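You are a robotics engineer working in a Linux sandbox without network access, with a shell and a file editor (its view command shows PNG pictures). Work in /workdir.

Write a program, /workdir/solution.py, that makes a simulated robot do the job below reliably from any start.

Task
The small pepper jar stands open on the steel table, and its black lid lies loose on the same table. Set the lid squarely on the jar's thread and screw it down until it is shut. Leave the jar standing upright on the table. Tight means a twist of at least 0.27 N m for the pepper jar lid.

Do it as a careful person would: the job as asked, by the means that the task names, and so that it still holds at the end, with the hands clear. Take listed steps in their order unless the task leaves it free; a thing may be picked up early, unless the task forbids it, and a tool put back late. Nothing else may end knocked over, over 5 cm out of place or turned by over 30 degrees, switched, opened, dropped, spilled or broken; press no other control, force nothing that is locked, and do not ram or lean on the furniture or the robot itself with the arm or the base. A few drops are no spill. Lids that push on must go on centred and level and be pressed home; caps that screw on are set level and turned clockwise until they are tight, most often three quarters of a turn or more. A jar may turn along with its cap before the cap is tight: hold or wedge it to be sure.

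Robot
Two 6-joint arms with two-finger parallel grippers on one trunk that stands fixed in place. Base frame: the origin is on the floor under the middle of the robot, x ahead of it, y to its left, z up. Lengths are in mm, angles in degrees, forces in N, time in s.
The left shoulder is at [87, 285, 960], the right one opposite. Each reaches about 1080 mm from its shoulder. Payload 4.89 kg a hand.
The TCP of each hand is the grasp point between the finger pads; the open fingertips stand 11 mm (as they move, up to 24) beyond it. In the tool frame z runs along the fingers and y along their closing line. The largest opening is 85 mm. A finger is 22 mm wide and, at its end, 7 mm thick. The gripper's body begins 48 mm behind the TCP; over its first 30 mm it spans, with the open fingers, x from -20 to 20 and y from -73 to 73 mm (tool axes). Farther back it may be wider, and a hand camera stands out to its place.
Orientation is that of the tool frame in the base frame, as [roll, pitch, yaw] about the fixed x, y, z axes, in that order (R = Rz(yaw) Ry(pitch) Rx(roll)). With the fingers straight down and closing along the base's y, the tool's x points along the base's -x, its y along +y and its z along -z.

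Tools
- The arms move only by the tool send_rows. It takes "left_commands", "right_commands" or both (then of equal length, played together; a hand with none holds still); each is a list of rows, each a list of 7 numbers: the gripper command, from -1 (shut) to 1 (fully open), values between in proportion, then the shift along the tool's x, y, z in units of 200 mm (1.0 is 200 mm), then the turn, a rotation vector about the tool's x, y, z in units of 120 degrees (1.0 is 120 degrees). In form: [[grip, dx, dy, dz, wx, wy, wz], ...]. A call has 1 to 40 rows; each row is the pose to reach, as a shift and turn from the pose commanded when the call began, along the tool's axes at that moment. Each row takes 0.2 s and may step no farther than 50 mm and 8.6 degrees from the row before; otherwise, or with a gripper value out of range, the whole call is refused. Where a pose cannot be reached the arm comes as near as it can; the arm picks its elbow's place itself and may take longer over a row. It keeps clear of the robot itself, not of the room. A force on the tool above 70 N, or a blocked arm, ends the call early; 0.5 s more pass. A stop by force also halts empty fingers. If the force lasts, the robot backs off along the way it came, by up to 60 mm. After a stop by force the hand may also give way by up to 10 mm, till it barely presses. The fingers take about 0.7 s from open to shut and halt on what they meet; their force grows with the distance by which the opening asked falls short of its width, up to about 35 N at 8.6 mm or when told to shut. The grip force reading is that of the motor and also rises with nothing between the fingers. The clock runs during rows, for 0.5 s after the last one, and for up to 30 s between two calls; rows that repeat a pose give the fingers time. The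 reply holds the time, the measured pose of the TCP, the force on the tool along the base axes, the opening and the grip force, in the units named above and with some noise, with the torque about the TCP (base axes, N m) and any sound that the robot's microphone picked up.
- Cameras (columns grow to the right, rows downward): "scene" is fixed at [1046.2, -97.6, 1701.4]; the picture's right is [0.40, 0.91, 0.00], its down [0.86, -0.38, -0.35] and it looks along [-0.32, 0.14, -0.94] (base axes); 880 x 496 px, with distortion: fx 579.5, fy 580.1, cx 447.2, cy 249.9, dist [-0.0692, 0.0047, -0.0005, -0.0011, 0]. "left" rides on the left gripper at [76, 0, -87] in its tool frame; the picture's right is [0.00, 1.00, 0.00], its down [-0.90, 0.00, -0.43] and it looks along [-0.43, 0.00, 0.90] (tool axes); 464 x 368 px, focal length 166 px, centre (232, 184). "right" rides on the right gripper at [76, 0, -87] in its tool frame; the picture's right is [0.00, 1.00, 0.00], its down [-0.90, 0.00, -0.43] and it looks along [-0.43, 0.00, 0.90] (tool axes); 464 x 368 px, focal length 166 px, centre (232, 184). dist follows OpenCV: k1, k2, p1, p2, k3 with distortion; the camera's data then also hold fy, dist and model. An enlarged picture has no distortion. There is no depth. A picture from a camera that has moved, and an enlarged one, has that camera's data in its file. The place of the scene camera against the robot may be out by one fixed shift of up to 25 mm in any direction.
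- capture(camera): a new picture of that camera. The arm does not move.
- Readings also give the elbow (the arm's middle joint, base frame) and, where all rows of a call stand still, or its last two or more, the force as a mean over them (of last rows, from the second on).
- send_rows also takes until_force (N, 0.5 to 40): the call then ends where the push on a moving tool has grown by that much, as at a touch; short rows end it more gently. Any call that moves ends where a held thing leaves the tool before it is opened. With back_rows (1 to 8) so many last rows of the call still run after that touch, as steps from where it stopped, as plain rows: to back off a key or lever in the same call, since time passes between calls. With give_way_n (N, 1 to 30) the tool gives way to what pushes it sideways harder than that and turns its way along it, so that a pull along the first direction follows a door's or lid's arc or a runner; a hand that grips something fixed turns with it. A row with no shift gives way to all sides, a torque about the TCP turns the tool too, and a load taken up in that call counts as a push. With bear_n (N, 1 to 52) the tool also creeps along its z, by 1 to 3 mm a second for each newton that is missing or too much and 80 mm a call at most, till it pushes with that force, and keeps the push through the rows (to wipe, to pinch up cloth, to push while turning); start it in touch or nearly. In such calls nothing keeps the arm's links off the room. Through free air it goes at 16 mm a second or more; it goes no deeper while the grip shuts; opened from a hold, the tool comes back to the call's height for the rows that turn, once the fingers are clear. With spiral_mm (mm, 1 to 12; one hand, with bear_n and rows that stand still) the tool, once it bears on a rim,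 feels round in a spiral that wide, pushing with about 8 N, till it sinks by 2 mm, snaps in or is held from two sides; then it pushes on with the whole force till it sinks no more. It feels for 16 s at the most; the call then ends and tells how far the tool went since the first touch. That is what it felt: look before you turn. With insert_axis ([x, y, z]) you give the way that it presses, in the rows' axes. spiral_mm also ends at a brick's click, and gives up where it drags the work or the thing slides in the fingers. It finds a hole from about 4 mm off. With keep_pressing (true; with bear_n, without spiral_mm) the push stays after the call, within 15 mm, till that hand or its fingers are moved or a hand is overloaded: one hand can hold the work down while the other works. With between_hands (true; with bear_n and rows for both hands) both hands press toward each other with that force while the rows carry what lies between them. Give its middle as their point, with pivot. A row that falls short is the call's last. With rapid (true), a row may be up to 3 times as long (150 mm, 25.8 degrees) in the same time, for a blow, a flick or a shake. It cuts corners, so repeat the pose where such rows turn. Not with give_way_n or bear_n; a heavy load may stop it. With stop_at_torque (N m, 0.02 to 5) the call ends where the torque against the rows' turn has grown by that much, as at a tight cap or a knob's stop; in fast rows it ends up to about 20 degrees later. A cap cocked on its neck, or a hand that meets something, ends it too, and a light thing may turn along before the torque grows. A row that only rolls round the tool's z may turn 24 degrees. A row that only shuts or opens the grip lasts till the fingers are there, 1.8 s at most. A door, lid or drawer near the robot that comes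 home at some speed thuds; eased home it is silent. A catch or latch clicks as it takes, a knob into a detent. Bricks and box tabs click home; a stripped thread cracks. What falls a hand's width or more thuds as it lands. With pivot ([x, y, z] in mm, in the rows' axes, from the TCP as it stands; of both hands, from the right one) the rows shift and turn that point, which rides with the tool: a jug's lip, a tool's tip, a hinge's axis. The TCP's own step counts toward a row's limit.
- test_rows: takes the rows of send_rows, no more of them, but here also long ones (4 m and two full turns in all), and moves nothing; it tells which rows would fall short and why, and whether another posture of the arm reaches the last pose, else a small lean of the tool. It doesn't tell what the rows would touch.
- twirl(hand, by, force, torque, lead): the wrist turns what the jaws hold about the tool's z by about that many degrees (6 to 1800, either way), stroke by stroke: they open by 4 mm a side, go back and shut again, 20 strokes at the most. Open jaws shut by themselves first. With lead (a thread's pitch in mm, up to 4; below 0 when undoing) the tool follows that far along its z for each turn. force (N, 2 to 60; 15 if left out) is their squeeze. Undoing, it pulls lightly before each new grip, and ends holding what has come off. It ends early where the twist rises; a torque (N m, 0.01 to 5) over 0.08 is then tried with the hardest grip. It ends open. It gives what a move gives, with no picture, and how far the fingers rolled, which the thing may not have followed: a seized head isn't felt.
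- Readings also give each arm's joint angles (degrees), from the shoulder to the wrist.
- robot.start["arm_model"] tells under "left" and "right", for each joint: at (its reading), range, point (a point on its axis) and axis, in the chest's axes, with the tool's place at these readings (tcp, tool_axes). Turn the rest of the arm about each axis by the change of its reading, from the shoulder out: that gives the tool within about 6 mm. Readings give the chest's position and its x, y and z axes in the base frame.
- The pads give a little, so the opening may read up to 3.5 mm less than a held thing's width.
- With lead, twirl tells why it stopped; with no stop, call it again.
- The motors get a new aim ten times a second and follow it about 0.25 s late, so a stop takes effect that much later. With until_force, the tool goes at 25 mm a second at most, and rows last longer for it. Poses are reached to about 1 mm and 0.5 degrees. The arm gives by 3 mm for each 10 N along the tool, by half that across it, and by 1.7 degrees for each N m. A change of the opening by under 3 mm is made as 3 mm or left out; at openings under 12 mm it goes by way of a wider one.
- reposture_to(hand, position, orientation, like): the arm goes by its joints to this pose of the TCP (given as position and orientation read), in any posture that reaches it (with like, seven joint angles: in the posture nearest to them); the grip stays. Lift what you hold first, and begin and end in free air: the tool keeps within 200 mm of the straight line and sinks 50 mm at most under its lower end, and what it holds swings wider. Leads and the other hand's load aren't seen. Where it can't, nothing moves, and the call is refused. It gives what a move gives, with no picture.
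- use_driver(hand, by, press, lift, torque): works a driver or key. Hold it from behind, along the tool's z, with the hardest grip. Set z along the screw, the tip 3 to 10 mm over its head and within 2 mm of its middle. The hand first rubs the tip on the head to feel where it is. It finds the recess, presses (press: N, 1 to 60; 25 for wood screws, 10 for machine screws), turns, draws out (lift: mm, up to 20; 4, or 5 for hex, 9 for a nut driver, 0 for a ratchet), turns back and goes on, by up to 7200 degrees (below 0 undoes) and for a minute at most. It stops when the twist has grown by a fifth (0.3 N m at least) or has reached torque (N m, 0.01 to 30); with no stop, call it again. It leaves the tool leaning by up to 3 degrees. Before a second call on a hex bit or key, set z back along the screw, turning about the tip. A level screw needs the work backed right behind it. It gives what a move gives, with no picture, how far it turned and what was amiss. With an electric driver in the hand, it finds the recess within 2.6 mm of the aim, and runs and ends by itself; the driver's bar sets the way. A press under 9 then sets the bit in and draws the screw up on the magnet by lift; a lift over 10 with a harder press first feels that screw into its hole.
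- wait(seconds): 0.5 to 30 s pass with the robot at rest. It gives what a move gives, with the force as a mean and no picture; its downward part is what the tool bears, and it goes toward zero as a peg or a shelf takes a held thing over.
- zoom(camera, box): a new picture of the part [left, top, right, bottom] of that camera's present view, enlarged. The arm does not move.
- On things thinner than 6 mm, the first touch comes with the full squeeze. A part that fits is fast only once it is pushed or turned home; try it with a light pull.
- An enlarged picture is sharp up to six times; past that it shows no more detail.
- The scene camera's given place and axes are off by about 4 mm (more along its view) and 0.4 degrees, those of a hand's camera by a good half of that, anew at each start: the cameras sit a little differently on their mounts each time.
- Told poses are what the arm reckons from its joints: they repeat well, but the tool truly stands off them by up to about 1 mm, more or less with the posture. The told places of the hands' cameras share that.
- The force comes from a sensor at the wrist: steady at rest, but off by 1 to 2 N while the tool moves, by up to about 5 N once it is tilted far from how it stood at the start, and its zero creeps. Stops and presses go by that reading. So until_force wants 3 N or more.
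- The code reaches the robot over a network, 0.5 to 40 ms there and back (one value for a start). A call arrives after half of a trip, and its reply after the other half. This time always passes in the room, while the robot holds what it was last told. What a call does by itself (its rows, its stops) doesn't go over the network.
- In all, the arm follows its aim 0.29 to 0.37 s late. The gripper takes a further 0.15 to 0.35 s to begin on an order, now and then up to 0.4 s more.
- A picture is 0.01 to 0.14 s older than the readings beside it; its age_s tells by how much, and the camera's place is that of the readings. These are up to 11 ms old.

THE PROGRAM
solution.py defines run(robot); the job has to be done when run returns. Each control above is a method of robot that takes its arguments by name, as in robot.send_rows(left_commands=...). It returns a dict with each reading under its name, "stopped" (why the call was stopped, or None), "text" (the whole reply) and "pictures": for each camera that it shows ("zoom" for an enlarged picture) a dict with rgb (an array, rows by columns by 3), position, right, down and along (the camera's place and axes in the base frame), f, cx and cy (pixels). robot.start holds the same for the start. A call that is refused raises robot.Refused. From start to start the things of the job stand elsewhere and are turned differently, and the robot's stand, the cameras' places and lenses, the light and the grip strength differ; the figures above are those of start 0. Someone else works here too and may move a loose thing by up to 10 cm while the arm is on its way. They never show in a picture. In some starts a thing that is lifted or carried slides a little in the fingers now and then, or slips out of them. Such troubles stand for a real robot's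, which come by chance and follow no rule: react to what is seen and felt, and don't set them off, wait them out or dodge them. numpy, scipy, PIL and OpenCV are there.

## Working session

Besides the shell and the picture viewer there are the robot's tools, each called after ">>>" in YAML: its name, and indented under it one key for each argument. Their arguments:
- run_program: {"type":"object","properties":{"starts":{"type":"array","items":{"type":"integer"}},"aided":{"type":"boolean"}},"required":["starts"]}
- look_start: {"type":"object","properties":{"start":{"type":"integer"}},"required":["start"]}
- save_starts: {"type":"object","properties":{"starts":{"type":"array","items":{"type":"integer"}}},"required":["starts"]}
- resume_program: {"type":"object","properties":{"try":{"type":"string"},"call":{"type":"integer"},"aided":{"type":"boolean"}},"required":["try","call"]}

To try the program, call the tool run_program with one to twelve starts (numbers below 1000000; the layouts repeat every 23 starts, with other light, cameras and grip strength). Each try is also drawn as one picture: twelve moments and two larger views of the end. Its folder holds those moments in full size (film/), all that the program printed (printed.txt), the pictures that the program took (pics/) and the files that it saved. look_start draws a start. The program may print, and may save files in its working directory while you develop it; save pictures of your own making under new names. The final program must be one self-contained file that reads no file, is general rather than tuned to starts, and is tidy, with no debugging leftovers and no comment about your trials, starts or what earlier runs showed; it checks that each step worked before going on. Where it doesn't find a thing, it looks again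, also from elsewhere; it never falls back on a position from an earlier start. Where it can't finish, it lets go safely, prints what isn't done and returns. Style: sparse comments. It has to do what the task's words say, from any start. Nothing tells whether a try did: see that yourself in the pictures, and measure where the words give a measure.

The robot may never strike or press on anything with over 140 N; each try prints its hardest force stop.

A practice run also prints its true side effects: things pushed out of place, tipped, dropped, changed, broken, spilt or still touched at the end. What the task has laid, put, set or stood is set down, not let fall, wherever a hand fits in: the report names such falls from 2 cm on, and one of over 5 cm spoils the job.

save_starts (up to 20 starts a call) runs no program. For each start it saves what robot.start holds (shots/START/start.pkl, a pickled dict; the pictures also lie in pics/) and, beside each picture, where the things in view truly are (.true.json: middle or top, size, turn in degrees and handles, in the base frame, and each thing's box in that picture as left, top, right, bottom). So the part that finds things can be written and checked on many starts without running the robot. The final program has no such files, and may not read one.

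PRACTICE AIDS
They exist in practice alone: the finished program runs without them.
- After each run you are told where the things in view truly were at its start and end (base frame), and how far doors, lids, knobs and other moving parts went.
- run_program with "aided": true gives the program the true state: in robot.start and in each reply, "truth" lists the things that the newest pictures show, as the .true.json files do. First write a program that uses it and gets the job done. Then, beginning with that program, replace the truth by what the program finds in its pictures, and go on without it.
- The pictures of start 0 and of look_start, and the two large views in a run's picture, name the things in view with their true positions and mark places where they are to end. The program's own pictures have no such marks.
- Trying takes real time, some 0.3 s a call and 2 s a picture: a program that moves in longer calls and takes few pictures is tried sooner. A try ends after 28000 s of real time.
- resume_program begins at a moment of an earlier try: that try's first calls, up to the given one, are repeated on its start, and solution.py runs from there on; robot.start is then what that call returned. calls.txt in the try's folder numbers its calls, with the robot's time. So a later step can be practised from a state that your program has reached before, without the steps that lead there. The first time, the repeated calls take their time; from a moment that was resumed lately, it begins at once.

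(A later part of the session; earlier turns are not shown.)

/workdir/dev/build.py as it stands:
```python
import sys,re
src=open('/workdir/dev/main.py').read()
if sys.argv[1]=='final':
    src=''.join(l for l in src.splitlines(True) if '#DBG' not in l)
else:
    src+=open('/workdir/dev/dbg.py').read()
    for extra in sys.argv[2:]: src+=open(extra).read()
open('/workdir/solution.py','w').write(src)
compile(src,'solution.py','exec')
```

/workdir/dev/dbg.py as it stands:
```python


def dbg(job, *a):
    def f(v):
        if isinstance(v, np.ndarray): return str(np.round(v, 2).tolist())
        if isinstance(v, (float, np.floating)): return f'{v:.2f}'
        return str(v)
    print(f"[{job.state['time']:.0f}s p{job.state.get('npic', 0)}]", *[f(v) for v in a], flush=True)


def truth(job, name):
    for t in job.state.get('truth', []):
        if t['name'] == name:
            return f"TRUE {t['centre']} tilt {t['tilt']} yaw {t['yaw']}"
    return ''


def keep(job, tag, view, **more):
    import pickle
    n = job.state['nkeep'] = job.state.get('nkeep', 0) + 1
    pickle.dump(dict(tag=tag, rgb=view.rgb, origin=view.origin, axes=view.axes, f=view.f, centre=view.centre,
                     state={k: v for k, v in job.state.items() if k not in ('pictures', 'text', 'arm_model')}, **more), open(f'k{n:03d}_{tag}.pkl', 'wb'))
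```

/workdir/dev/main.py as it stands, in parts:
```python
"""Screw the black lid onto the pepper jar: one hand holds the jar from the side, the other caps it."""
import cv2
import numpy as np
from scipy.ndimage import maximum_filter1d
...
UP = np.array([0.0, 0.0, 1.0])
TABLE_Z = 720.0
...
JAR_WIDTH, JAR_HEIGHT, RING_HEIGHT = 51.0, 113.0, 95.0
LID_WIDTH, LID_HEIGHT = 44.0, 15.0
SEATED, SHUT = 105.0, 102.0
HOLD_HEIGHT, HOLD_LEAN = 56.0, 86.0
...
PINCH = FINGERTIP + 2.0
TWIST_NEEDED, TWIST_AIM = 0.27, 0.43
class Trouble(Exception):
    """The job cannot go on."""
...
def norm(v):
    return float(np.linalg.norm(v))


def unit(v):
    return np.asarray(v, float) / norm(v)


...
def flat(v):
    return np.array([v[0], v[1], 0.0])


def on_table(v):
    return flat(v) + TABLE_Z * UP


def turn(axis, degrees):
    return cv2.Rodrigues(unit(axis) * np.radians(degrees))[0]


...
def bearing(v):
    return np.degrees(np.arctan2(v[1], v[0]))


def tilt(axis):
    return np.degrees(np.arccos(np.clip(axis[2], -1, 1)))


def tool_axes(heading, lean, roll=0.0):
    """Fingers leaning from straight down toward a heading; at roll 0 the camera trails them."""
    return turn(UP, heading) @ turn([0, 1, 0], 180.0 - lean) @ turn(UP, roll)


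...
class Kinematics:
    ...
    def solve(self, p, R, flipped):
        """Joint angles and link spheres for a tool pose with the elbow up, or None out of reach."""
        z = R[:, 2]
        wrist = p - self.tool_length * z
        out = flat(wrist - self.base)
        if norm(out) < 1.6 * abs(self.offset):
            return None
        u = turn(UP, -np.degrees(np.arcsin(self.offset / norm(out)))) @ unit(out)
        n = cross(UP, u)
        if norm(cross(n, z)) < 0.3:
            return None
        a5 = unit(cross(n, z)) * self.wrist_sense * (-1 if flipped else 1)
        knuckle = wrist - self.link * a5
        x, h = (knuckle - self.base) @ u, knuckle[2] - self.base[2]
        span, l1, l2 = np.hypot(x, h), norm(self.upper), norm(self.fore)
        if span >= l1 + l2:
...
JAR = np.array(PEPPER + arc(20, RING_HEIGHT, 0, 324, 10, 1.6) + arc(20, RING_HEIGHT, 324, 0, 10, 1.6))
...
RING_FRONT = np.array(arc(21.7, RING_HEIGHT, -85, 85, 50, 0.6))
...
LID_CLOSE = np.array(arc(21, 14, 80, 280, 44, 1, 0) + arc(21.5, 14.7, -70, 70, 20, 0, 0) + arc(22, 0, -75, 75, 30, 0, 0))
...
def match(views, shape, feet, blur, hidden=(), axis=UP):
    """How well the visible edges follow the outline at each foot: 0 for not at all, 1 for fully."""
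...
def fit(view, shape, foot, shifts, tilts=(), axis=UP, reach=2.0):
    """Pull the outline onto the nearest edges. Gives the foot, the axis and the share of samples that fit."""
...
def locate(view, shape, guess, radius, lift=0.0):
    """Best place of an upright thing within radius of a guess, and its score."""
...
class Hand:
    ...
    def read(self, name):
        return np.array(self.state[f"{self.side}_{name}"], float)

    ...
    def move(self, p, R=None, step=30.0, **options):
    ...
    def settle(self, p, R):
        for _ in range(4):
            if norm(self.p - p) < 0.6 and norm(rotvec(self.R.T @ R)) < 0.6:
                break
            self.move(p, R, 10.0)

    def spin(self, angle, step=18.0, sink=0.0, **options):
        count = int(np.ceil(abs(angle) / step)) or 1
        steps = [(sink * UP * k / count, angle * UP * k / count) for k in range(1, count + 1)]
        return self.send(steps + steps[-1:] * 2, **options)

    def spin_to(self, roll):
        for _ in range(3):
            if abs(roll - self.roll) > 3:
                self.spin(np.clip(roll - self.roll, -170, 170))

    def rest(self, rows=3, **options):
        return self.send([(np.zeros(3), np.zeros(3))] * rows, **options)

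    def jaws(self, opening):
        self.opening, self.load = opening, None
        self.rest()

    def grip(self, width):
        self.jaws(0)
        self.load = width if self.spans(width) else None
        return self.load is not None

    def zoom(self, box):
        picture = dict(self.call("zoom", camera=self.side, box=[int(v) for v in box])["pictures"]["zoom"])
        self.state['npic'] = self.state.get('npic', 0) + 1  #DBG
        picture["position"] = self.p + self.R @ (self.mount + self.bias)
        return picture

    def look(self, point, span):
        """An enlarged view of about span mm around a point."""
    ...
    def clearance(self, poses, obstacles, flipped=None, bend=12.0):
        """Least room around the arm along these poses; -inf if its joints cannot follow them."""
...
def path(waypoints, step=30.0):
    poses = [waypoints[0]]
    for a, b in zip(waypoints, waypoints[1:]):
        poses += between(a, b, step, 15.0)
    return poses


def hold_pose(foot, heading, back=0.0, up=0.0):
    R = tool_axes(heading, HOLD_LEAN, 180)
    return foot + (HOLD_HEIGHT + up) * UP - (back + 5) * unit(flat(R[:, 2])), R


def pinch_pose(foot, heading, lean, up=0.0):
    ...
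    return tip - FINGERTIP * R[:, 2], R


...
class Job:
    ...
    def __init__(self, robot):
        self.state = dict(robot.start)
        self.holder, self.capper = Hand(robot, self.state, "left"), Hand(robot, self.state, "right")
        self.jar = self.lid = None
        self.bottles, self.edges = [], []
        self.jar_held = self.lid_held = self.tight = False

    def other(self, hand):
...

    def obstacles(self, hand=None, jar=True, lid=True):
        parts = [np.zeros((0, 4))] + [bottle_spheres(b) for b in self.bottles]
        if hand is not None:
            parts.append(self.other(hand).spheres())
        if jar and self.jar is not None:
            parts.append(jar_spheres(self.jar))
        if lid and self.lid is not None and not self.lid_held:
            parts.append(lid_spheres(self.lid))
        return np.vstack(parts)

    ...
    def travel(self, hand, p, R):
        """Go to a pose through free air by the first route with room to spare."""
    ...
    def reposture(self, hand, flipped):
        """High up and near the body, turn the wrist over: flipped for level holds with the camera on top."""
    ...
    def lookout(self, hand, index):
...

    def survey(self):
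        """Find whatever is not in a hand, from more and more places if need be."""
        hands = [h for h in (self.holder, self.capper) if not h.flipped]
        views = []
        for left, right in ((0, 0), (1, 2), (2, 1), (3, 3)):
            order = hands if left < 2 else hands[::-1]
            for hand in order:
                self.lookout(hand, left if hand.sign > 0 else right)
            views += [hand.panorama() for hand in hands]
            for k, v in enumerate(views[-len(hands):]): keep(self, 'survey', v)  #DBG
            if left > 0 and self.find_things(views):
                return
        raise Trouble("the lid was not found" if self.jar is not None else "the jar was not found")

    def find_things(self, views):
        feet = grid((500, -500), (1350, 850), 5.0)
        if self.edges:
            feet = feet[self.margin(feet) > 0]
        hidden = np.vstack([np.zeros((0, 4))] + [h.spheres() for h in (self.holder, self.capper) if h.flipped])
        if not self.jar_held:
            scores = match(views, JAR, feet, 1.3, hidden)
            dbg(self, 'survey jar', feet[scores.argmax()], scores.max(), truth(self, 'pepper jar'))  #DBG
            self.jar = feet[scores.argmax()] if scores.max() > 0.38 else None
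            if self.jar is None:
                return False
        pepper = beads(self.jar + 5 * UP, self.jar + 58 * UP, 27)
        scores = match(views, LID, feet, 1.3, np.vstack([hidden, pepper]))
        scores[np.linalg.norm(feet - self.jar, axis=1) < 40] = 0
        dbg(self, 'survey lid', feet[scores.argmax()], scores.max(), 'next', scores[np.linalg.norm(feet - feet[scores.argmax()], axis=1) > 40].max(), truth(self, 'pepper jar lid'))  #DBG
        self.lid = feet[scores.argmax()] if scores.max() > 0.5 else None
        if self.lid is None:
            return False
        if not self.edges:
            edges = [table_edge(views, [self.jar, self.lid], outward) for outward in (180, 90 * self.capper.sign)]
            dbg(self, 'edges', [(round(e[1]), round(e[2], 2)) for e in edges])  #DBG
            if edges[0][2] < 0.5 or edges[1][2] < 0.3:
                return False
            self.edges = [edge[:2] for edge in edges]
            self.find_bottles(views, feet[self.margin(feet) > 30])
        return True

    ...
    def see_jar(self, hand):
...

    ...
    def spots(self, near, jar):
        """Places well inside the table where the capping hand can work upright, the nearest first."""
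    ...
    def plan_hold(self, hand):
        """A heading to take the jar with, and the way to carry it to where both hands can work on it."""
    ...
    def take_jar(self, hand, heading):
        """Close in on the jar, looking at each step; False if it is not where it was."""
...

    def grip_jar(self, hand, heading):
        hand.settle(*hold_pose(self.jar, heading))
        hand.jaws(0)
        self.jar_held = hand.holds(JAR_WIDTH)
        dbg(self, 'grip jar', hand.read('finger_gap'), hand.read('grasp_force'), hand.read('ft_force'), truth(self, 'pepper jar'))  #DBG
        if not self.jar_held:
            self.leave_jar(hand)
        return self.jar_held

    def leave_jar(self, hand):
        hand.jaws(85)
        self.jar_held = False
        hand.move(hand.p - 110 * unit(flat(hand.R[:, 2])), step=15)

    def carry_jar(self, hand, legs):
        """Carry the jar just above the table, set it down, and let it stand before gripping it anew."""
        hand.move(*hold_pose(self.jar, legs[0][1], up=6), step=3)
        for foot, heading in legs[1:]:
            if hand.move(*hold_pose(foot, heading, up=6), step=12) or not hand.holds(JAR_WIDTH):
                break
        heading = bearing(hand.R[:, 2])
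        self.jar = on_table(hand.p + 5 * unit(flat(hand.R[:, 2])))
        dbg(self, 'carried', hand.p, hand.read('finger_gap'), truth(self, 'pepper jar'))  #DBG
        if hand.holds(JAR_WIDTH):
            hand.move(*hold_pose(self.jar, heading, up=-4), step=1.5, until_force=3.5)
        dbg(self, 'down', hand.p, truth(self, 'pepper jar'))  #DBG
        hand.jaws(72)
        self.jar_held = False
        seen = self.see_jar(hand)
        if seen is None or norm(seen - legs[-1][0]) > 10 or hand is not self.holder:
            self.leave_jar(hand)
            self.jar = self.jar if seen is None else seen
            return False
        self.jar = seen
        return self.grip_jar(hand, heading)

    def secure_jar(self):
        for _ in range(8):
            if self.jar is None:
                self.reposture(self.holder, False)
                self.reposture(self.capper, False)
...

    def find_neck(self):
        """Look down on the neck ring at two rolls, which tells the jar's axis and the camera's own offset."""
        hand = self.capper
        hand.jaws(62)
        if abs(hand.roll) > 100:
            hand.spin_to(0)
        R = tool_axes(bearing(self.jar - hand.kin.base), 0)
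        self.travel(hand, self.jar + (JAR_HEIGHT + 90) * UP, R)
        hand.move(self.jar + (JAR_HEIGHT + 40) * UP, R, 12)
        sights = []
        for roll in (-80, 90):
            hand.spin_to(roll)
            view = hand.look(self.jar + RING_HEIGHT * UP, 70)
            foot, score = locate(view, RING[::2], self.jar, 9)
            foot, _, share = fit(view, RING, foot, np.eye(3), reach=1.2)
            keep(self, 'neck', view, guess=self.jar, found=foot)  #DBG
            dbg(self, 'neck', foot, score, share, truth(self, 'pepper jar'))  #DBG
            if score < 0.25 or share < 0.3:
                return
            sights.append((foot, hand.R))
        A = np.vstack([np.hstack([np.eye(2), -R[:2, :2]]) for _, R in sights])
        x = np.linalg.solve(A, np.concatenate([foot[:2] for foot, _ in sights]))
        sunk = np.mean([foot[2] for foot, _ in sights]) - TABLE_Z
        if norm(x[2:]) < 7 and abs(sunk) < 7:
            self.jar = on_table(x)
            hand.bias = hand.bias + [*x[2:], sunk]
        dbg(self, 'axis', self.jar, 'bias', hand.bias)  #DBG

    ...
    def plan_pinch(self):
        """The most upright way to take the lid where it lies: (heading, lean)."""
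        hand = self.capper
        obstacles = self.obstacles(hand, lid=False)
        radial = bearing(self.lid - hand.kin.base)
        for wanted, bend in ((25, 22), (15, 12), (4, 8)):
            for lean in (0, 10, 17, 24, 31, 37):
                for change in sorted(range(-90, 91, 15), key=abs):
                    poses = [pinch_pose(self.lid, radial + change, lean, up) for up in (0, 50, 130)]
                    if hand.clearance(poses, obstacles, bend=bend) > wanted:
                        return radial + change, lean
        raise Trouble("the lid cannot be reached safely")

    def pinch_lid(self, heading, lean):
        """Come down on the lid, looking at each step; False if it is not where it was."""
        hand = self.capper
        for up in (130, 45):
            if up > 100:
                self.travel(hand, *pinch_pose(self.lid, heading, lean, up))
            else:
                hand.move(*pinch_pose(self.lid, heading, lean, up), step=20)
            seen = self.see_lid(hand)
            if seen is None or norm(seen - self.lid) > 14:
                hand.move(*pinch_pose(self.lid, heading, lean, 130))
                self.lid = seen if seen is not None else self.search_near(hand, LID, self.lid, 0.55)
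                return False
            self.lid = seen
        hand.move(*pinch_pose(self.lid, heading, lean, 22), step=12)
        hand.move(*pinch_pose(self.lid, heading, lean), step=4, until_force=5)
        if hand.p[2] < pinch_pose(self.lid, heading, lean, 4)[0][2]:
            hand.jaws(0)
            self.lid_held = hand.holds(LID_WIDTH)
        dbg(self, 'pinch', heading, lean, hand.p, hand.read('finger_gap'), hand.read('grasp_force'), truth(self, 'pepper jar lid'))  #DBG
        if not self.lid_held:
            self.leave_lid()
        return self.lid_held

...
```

```bash
cd /workdir && python3 - <<'E'
s=open('dev/main.py').read()
def rep(a,b,n=1):
    global s
    assert s.count(a)==n,(a,s.count(a))
    s=s.replace(a,b)
rep("        self.jar_held = self.lid_held = self.tight = False\n","        self.turned = self.twist = 0.0\n")
rep("self.lid is not None and not self.lid_held:","self.lid is not None and not self.capper.load:")
rep("        if not self.jar_held:\n            scores = match(views, JAR","        if not self.holder.load:\n            scores = match(views, JAR")
rep('''            if left > 0 and self.find_things(views):
                return
        raise Trouble("the lid was not found" if self.jar is not None else "the jar was not found")
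''','''            if left > 0 and self.find_things(views):
                return True
        return False
''')
rep('''    def zoom(self, box):''','''    def upright(self):
        return tool_axes(bearing(-self.R[:, 0]), 0)

    def zoom(self, box):''')
i=s.index("    def grip_jar(self, hand, heading):")
j=s.index("    def find_neck(self):")
s=s[:i]+'''    def grip_jar(self, hand, heading):
        hand.settle(*hold_pose(self.jar, heading))
        held = hand.grip(JAR_WIDTH)
        dbg(self, 'grip jar', hand.read('finger_gap'), hand.read('grasp_force'), hand.read('ft_force'), truth(self, 'pepper jar'))  #DBG
        if not held:
            self.leave_jar(hand)
        return held

    def leave_jar(self, hand):
        hand.jaws(85)
        hand.move(hand.p - 110 * unit(flat(hand.R[:, 2])), step=15)

    def put_jar(self, hand):
        self.jar = on_table(hand.p + 5 * unit(flat(hand.R[:, 2])))
        if hand.load:
            hand.move(*hold_pose(self.jar, bearing(hand.R[:, 2]), up=-4), step=1.5, until_force=3.5)
        dbg(self, 'down', hand.p, truth(self, 'pepper jar'))  #DBG
        hand.jaws(72)

    def carry_jar(self, hand, legs):
        """Carry the jar just above the table, set it down, and let it stand before gripping it anew."""
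        with suppress(Slipped):
            hand.move(*hold_pose(self.jar, legs[0][1], up=6), step=3)
            for foot, heading in legs[1:]:
                if hand.move(*hold_pose(foot, heading, up=6), step=12):
                    break
        dbg(self, 'carried', hand.p, hand.read('finger_gap'), truth(self, 'pepper jar'))  #DBG
        self.put_jar(hand)
        seen = self.see_jar(hand)
        self.jar = self.jar if seen is None else seen
        if seen is None or norm(seen - legs[-1][0]) > 12 or hand is not self.holder:
            self.leave_jar(hand)
            return False
        return self.grip_jar(hand, bearing(hand.R[:, 2]))

    def secure_jar(self):
        for _ in range(8):
            if self.jar is None or self.lid is None:
                self.reposture(self.holder, False)
                self.reposture(self.capper, False)
                if not self.survey():
                    raise Trouble("the jar, the lid or the table's edges were not found")
            for hand in (self.holder, self.capper):
                legs = self.plan_hold(hand)
                if legs:
                    break
            else:
                raise Trouble("the jar cannot be reached safely")
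            dbg(self, 'plan', hand.side, [(l[0][:2].round().tolist(), round(l[1])) for l in legs])  #DBG
            self.reposture(self.other(hand), False)
            self.lookout(self.other(hand), 0)
            self.reposture(hand, True)
            if self.take_jar(hand, legs[0][1]) and self.carry_jar(hand, legs):
                return
        raise Trouble("the jar could not be held")

'''+s[j:]
rep("import cv2\n","from contextlib import suppress\n\nimport cv2\n")
rep('''            if score < 0.25 or share < 0.3:
                return
''','''            if score < 0.4 or share < 0.5:
                return
''')
rep('''        raise Trouble("the lid cannot be reached safely")
''','''        return None
''')
i=s.index("        if hand.p[2] < pinch_pose(self.lid, heading, lean, 4)[0][2]:")
s=s[:i]+'''        held = hand.p[2] < pinch_pose(self.lid, heading, lean, 4)[0][2] and hand.grip(LID_WIDTH)
        dbg(self, 'pinch', heading, lean, hand.p, hand.read('finger_gap'), hand.read('grasp_force'), truth(self, 'pepper jar lid'))  #DBG
        if not held:
            self.leave_lid()
        return held

    def leave_lid(self, rise=60):
        self.capper.jaws(62)
        self.capper.move(self.capper.p + rise * UP, step=15)

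    def put_lid(self, spot, heading, lean):
        hand = self.capper
        hand.move(*pinch_pose(spot, heading, lean, 10), step=15)
        self.lid = spot + flat(hand.p - pinch_pose(spot, heading, lean)[0])
        hand.move(*pinch_pose(self.lid, heading, lean, -4), step=1.5, until_force=4)
        dbg(self, 'put lid', hand.p, hand.read('finger_gap'), truth(self, 'pepper jar lid'))  #DBG
        self.leave_lid()

    def put_lid_back(self):
        hand = self.capper
        self.travel(hand, self.lid + max(hand.p[2] - TABLE_Z, 40) * UP, hand.upright())
        self.put_lid(self.lid, bearing(-hand.R[:, 0]), 0)

    def bring_lid_nearer(self, heading, lean):
        hand = self.capper
        obstacles = self.obstacles(hand, lid=False)
        for spot in self.spots(self.lid, False):
            radial = bearing(spot - hand.kin.base)
            if hand.clearance([pinch_pose(spot, radial, 0, up) for up in (0, 50, 130)], obstacles, bend=26) < 35:
                continue
            poses = path([pinch_pose(foot, heading, lean, 10) for foot in (self.lid, spot)])
            if hand.clearance(poses, obstacles, bend=6) > min(20, hand.clearance(poses[:1], obstacles, bend=6) - 2):
                hand.move(*poses[0], step=4)
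                return self.put_lid(spot, heading, lean)
        raise Trouble("there is no free place to take the lid from above")

    def fetch_lid(self):
        """End with the lid held from straight above; False if it is out of sight or reach."""
        hand = self.capper
        for _ in range(8):
            if self.lid is None and not self.survey():
                return False
            hand.jaws(66)
            plan = self.plan_pinch()
            if plan is None:
                return False
            if self.pinch_lid(*plan):
                if plan[1] == 0:
                    return True
                self.bring_lid_nearer(*plan)
        raise Trouble("the lid could not be picked up")

    def lid_in_hand(self):
        """Foot and axis of the held lid along the tool's axes, or None if it does not sit as it should."""
        hand = self.capper
        p, R = hand.p, hand.R
        view = hand.look(p + 15 * R[:, 2], 70)
        steps = np.arange(-8, 8.1, 1.0)
        feet = np.array([p + R @ [x, y, PINCH + z] for x in steps for y in (-1, 0, 1) for z in steps])
        scores = match([view], LID_CLOSE, feet, 3.5, axis=-R[:, 2])
        foot, axis, share = fit(view, LID_CLOSE, feet[scores.argmax()], R.T, [R[:, 0]], -R[:, 2])
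        keep(self, 'inhand', view, found=foot, axis=axis)  #DBG
        dbg(self, 'in hand', R.T @ (foot - p), R.T @ axis, scores.max(), share, 'world', foot, truth(self, 'pepper jar lid'))  #DBG
        return (R.T @ (foot - p), R.T @ axis) if share > 0.5 else None

    def lid_on_jar(self):
        """Seen from the holding hand: the lid's foot, counted from the jar's, and its axis; None on a bare jar."""
        view = self.holder.look(self.jar + 108 * UP, 70)
        jar, score = locate(view, RING_FRONT, self.jar, 14)
        jar, _, ring = fit(view, RING_FRONT, jar, np.eye(3))
        steps = np.arange(-6, 6.1, 1.0)
        feet = jar + np.array([[x, y, z] for x in steps for y in steps for z in np.arange(100, 116, 0.7)])
        scores = match([view], LID_CLOSE[::2], feet, 3.5)
        foot, axis, share = fit(view, LID_CLOSE, feet[scores.argmax()], np.eye(3), np.eye(3)[:2])
        keep(self, 'onjar', view, found=foot, axis=axis, jar=jar, guess=self.jar)  #DBG
        dbg(self, 'on jar', 'ring', jar - self.jar, score, ring, 'lid', foot - jar, tilt(axis), scores.max(), share, truth(self, 'pepper jar lid'))  #DBG
        return (foot - jar, axis) if share > 0.55 else None

    def carry_lid(self):
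        """Bring the lid low over the table up to the jar, then over its neck."""
        hand = self.capper
        R = hand.upright()
        hand.move(hand.p + 15 * UP, R, 5)
        away = flat(hand.p - self.jar)
        beside = hand.p - away + 115 * unit(away + [1e-6, 0, 0])
        if norm(away) > 130 and hand.clearance(path([(hand.p, R), (beside, R)]), self.obstacles(hand)) > 15:
            hand.move(beside, R, 20)
        hand.move(flat(hand.p) + (TABLE_Z + HOVER + PINCH) * UP, R, 20)
        self.travel(hand, self.jar + (HOVER + PINCH) * UP, R)

    def seat_lid(self):
        """Lower the lid level onto the neck, and let go once it has sunk onto the thread."""
        hand = self.capper
        for _ in range(3):
            held = self.lid_in_hand()
            if held is None:
                break
            foot, axis = held
            askew = np.degrees(np.arcsin(axis[0]))
            if abs(askew) > 12 or abs(foot[0]) > 8:
                break
            R = hand.upright() @ turn([0, 1, 0], askew if abs(askew) > 3 else 0)
            base = self.jar - R @ foot
            hand.settle(base + (JAR_HEIGHT + 5) * UP, R)
            dbg(self, 'above', hand.p - base, truth(self, 'pepper jar lid'), truth(self, 'pepper jar'))  #DBG
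            hand.move(base + (SEATED - 4) * UP, R, 1.5, until_force=4)
            dbg(self, 'touch', hand.p - base, truth(self, 'pepper jar lid'))  #DBG
            if (hand.p - base)[2] > SEATED + 3.5:
                stopped = hand.rest(4, bear_n=7, spiral_mm=4)
                dbg(self, 'SPIRAL', hand.p - base, stopped, truth(self, 'pepper jar lid'))  #DBG
            if (hand.p - base)[2] < SEATED + 3.5:
                self.turned = self.twist = 0.0
                return self.leave_lid(35)
            hand.move(base + HOVER * UP, R, 10)
        self.put_lid_back()

    def grip_on_jar(self, foot, roll):
        hand = self.capper
        hand.jaws(62)
        if norm(flat(hand.p - self.jar)) > 20:
            self.travel(hand, self.jar + (HOVER + PINCH + 30) * UP, tool_axes(bearing(self.jar - hand.kin.base), 0))
        hand.spin_to(roll)
        R, p = hand.upright(), self.jar + foot + PINCH * UP
        hand.move(p + 20 * UP, R, 12)
        if not hand.move(p, R, 5, until_force=5):
            hand.settle(p, R)
        self.zero = hand.read("torque")[2]
        if norm(hand.p - p) < 4 and hand.grip(LID_WIDTH):
            return True
        self.leave_lid(35)
        return False

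    def screw(self, height):
        """One clockwise stroke, which ends when the twist is there or the wrist is at its limit."""
        hand = self.capper
        if not self.grip_on_jar(height * UP, -165):
            return
        start = hand.roll - self.turned
        self.twist = 0.0
        while self.twist < TWIST_AIM and hand.roll < 165:
            angle, step = (70, 9) if self.turned < 150 else (20, 3) if self.twist < 0.1 else (4, 2)
            angle = min(angle, 170 - hand.roll)
            stopped = hand.spin(angle, step, angle / 90, stop_at_torque=0.25)
            self.turned, self.twist = hand.roll - start, hand.read("torque")[2] - self.zero
            dbg(self, 'screw', self.turned, self.twist, hand.read('ft_force'), hand.p[2], self.holder.read('torque')[2], self.holder.read('finger_gap'), str(stopped)[:30], truth(self, 'pepper jar lid'), truth(self, 'pepper jar'))  #DBG
        self.leave_lid(35)

    def work(self):
        for _ in range(10):
            try:
                if not self.holder.load:
                    self.secure_jar()
                    self.find_neck()
                seen = self.lid_on_jar()
                if seen is None:
                    if self.fetch_lid():
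                        self.carry_lid()
                        self.seat_lid()
                    else:
                        self.leave_jar(self.holder)
                elif self.twist >= TWIST_AIM:
                    return
                else:
                    self.screw(SEATED)
            except Slipped:
                self.leave_lid()
                self.lid = None
        raise Trouble("the lid would not go on")

    def let_go(self):
        if self.holder.load:
            self.leave_jar(self.holder)


def run(robot):
    job = Job(robot)
    try:
        job.work()
    except (Trouble, robot.Refused) as trouble:
        print(f"Not done: {trouble}.")
    job.let_go()
'''
rep("SEATED, SHUT = 105.0, 102.0","HOVER, SEATED, SHUT = 127.0, 105.0, 102.0")
open('dev/main.py','w').write(s)
E
python3 dev/build.py dbg
```

```text
(no output)
```

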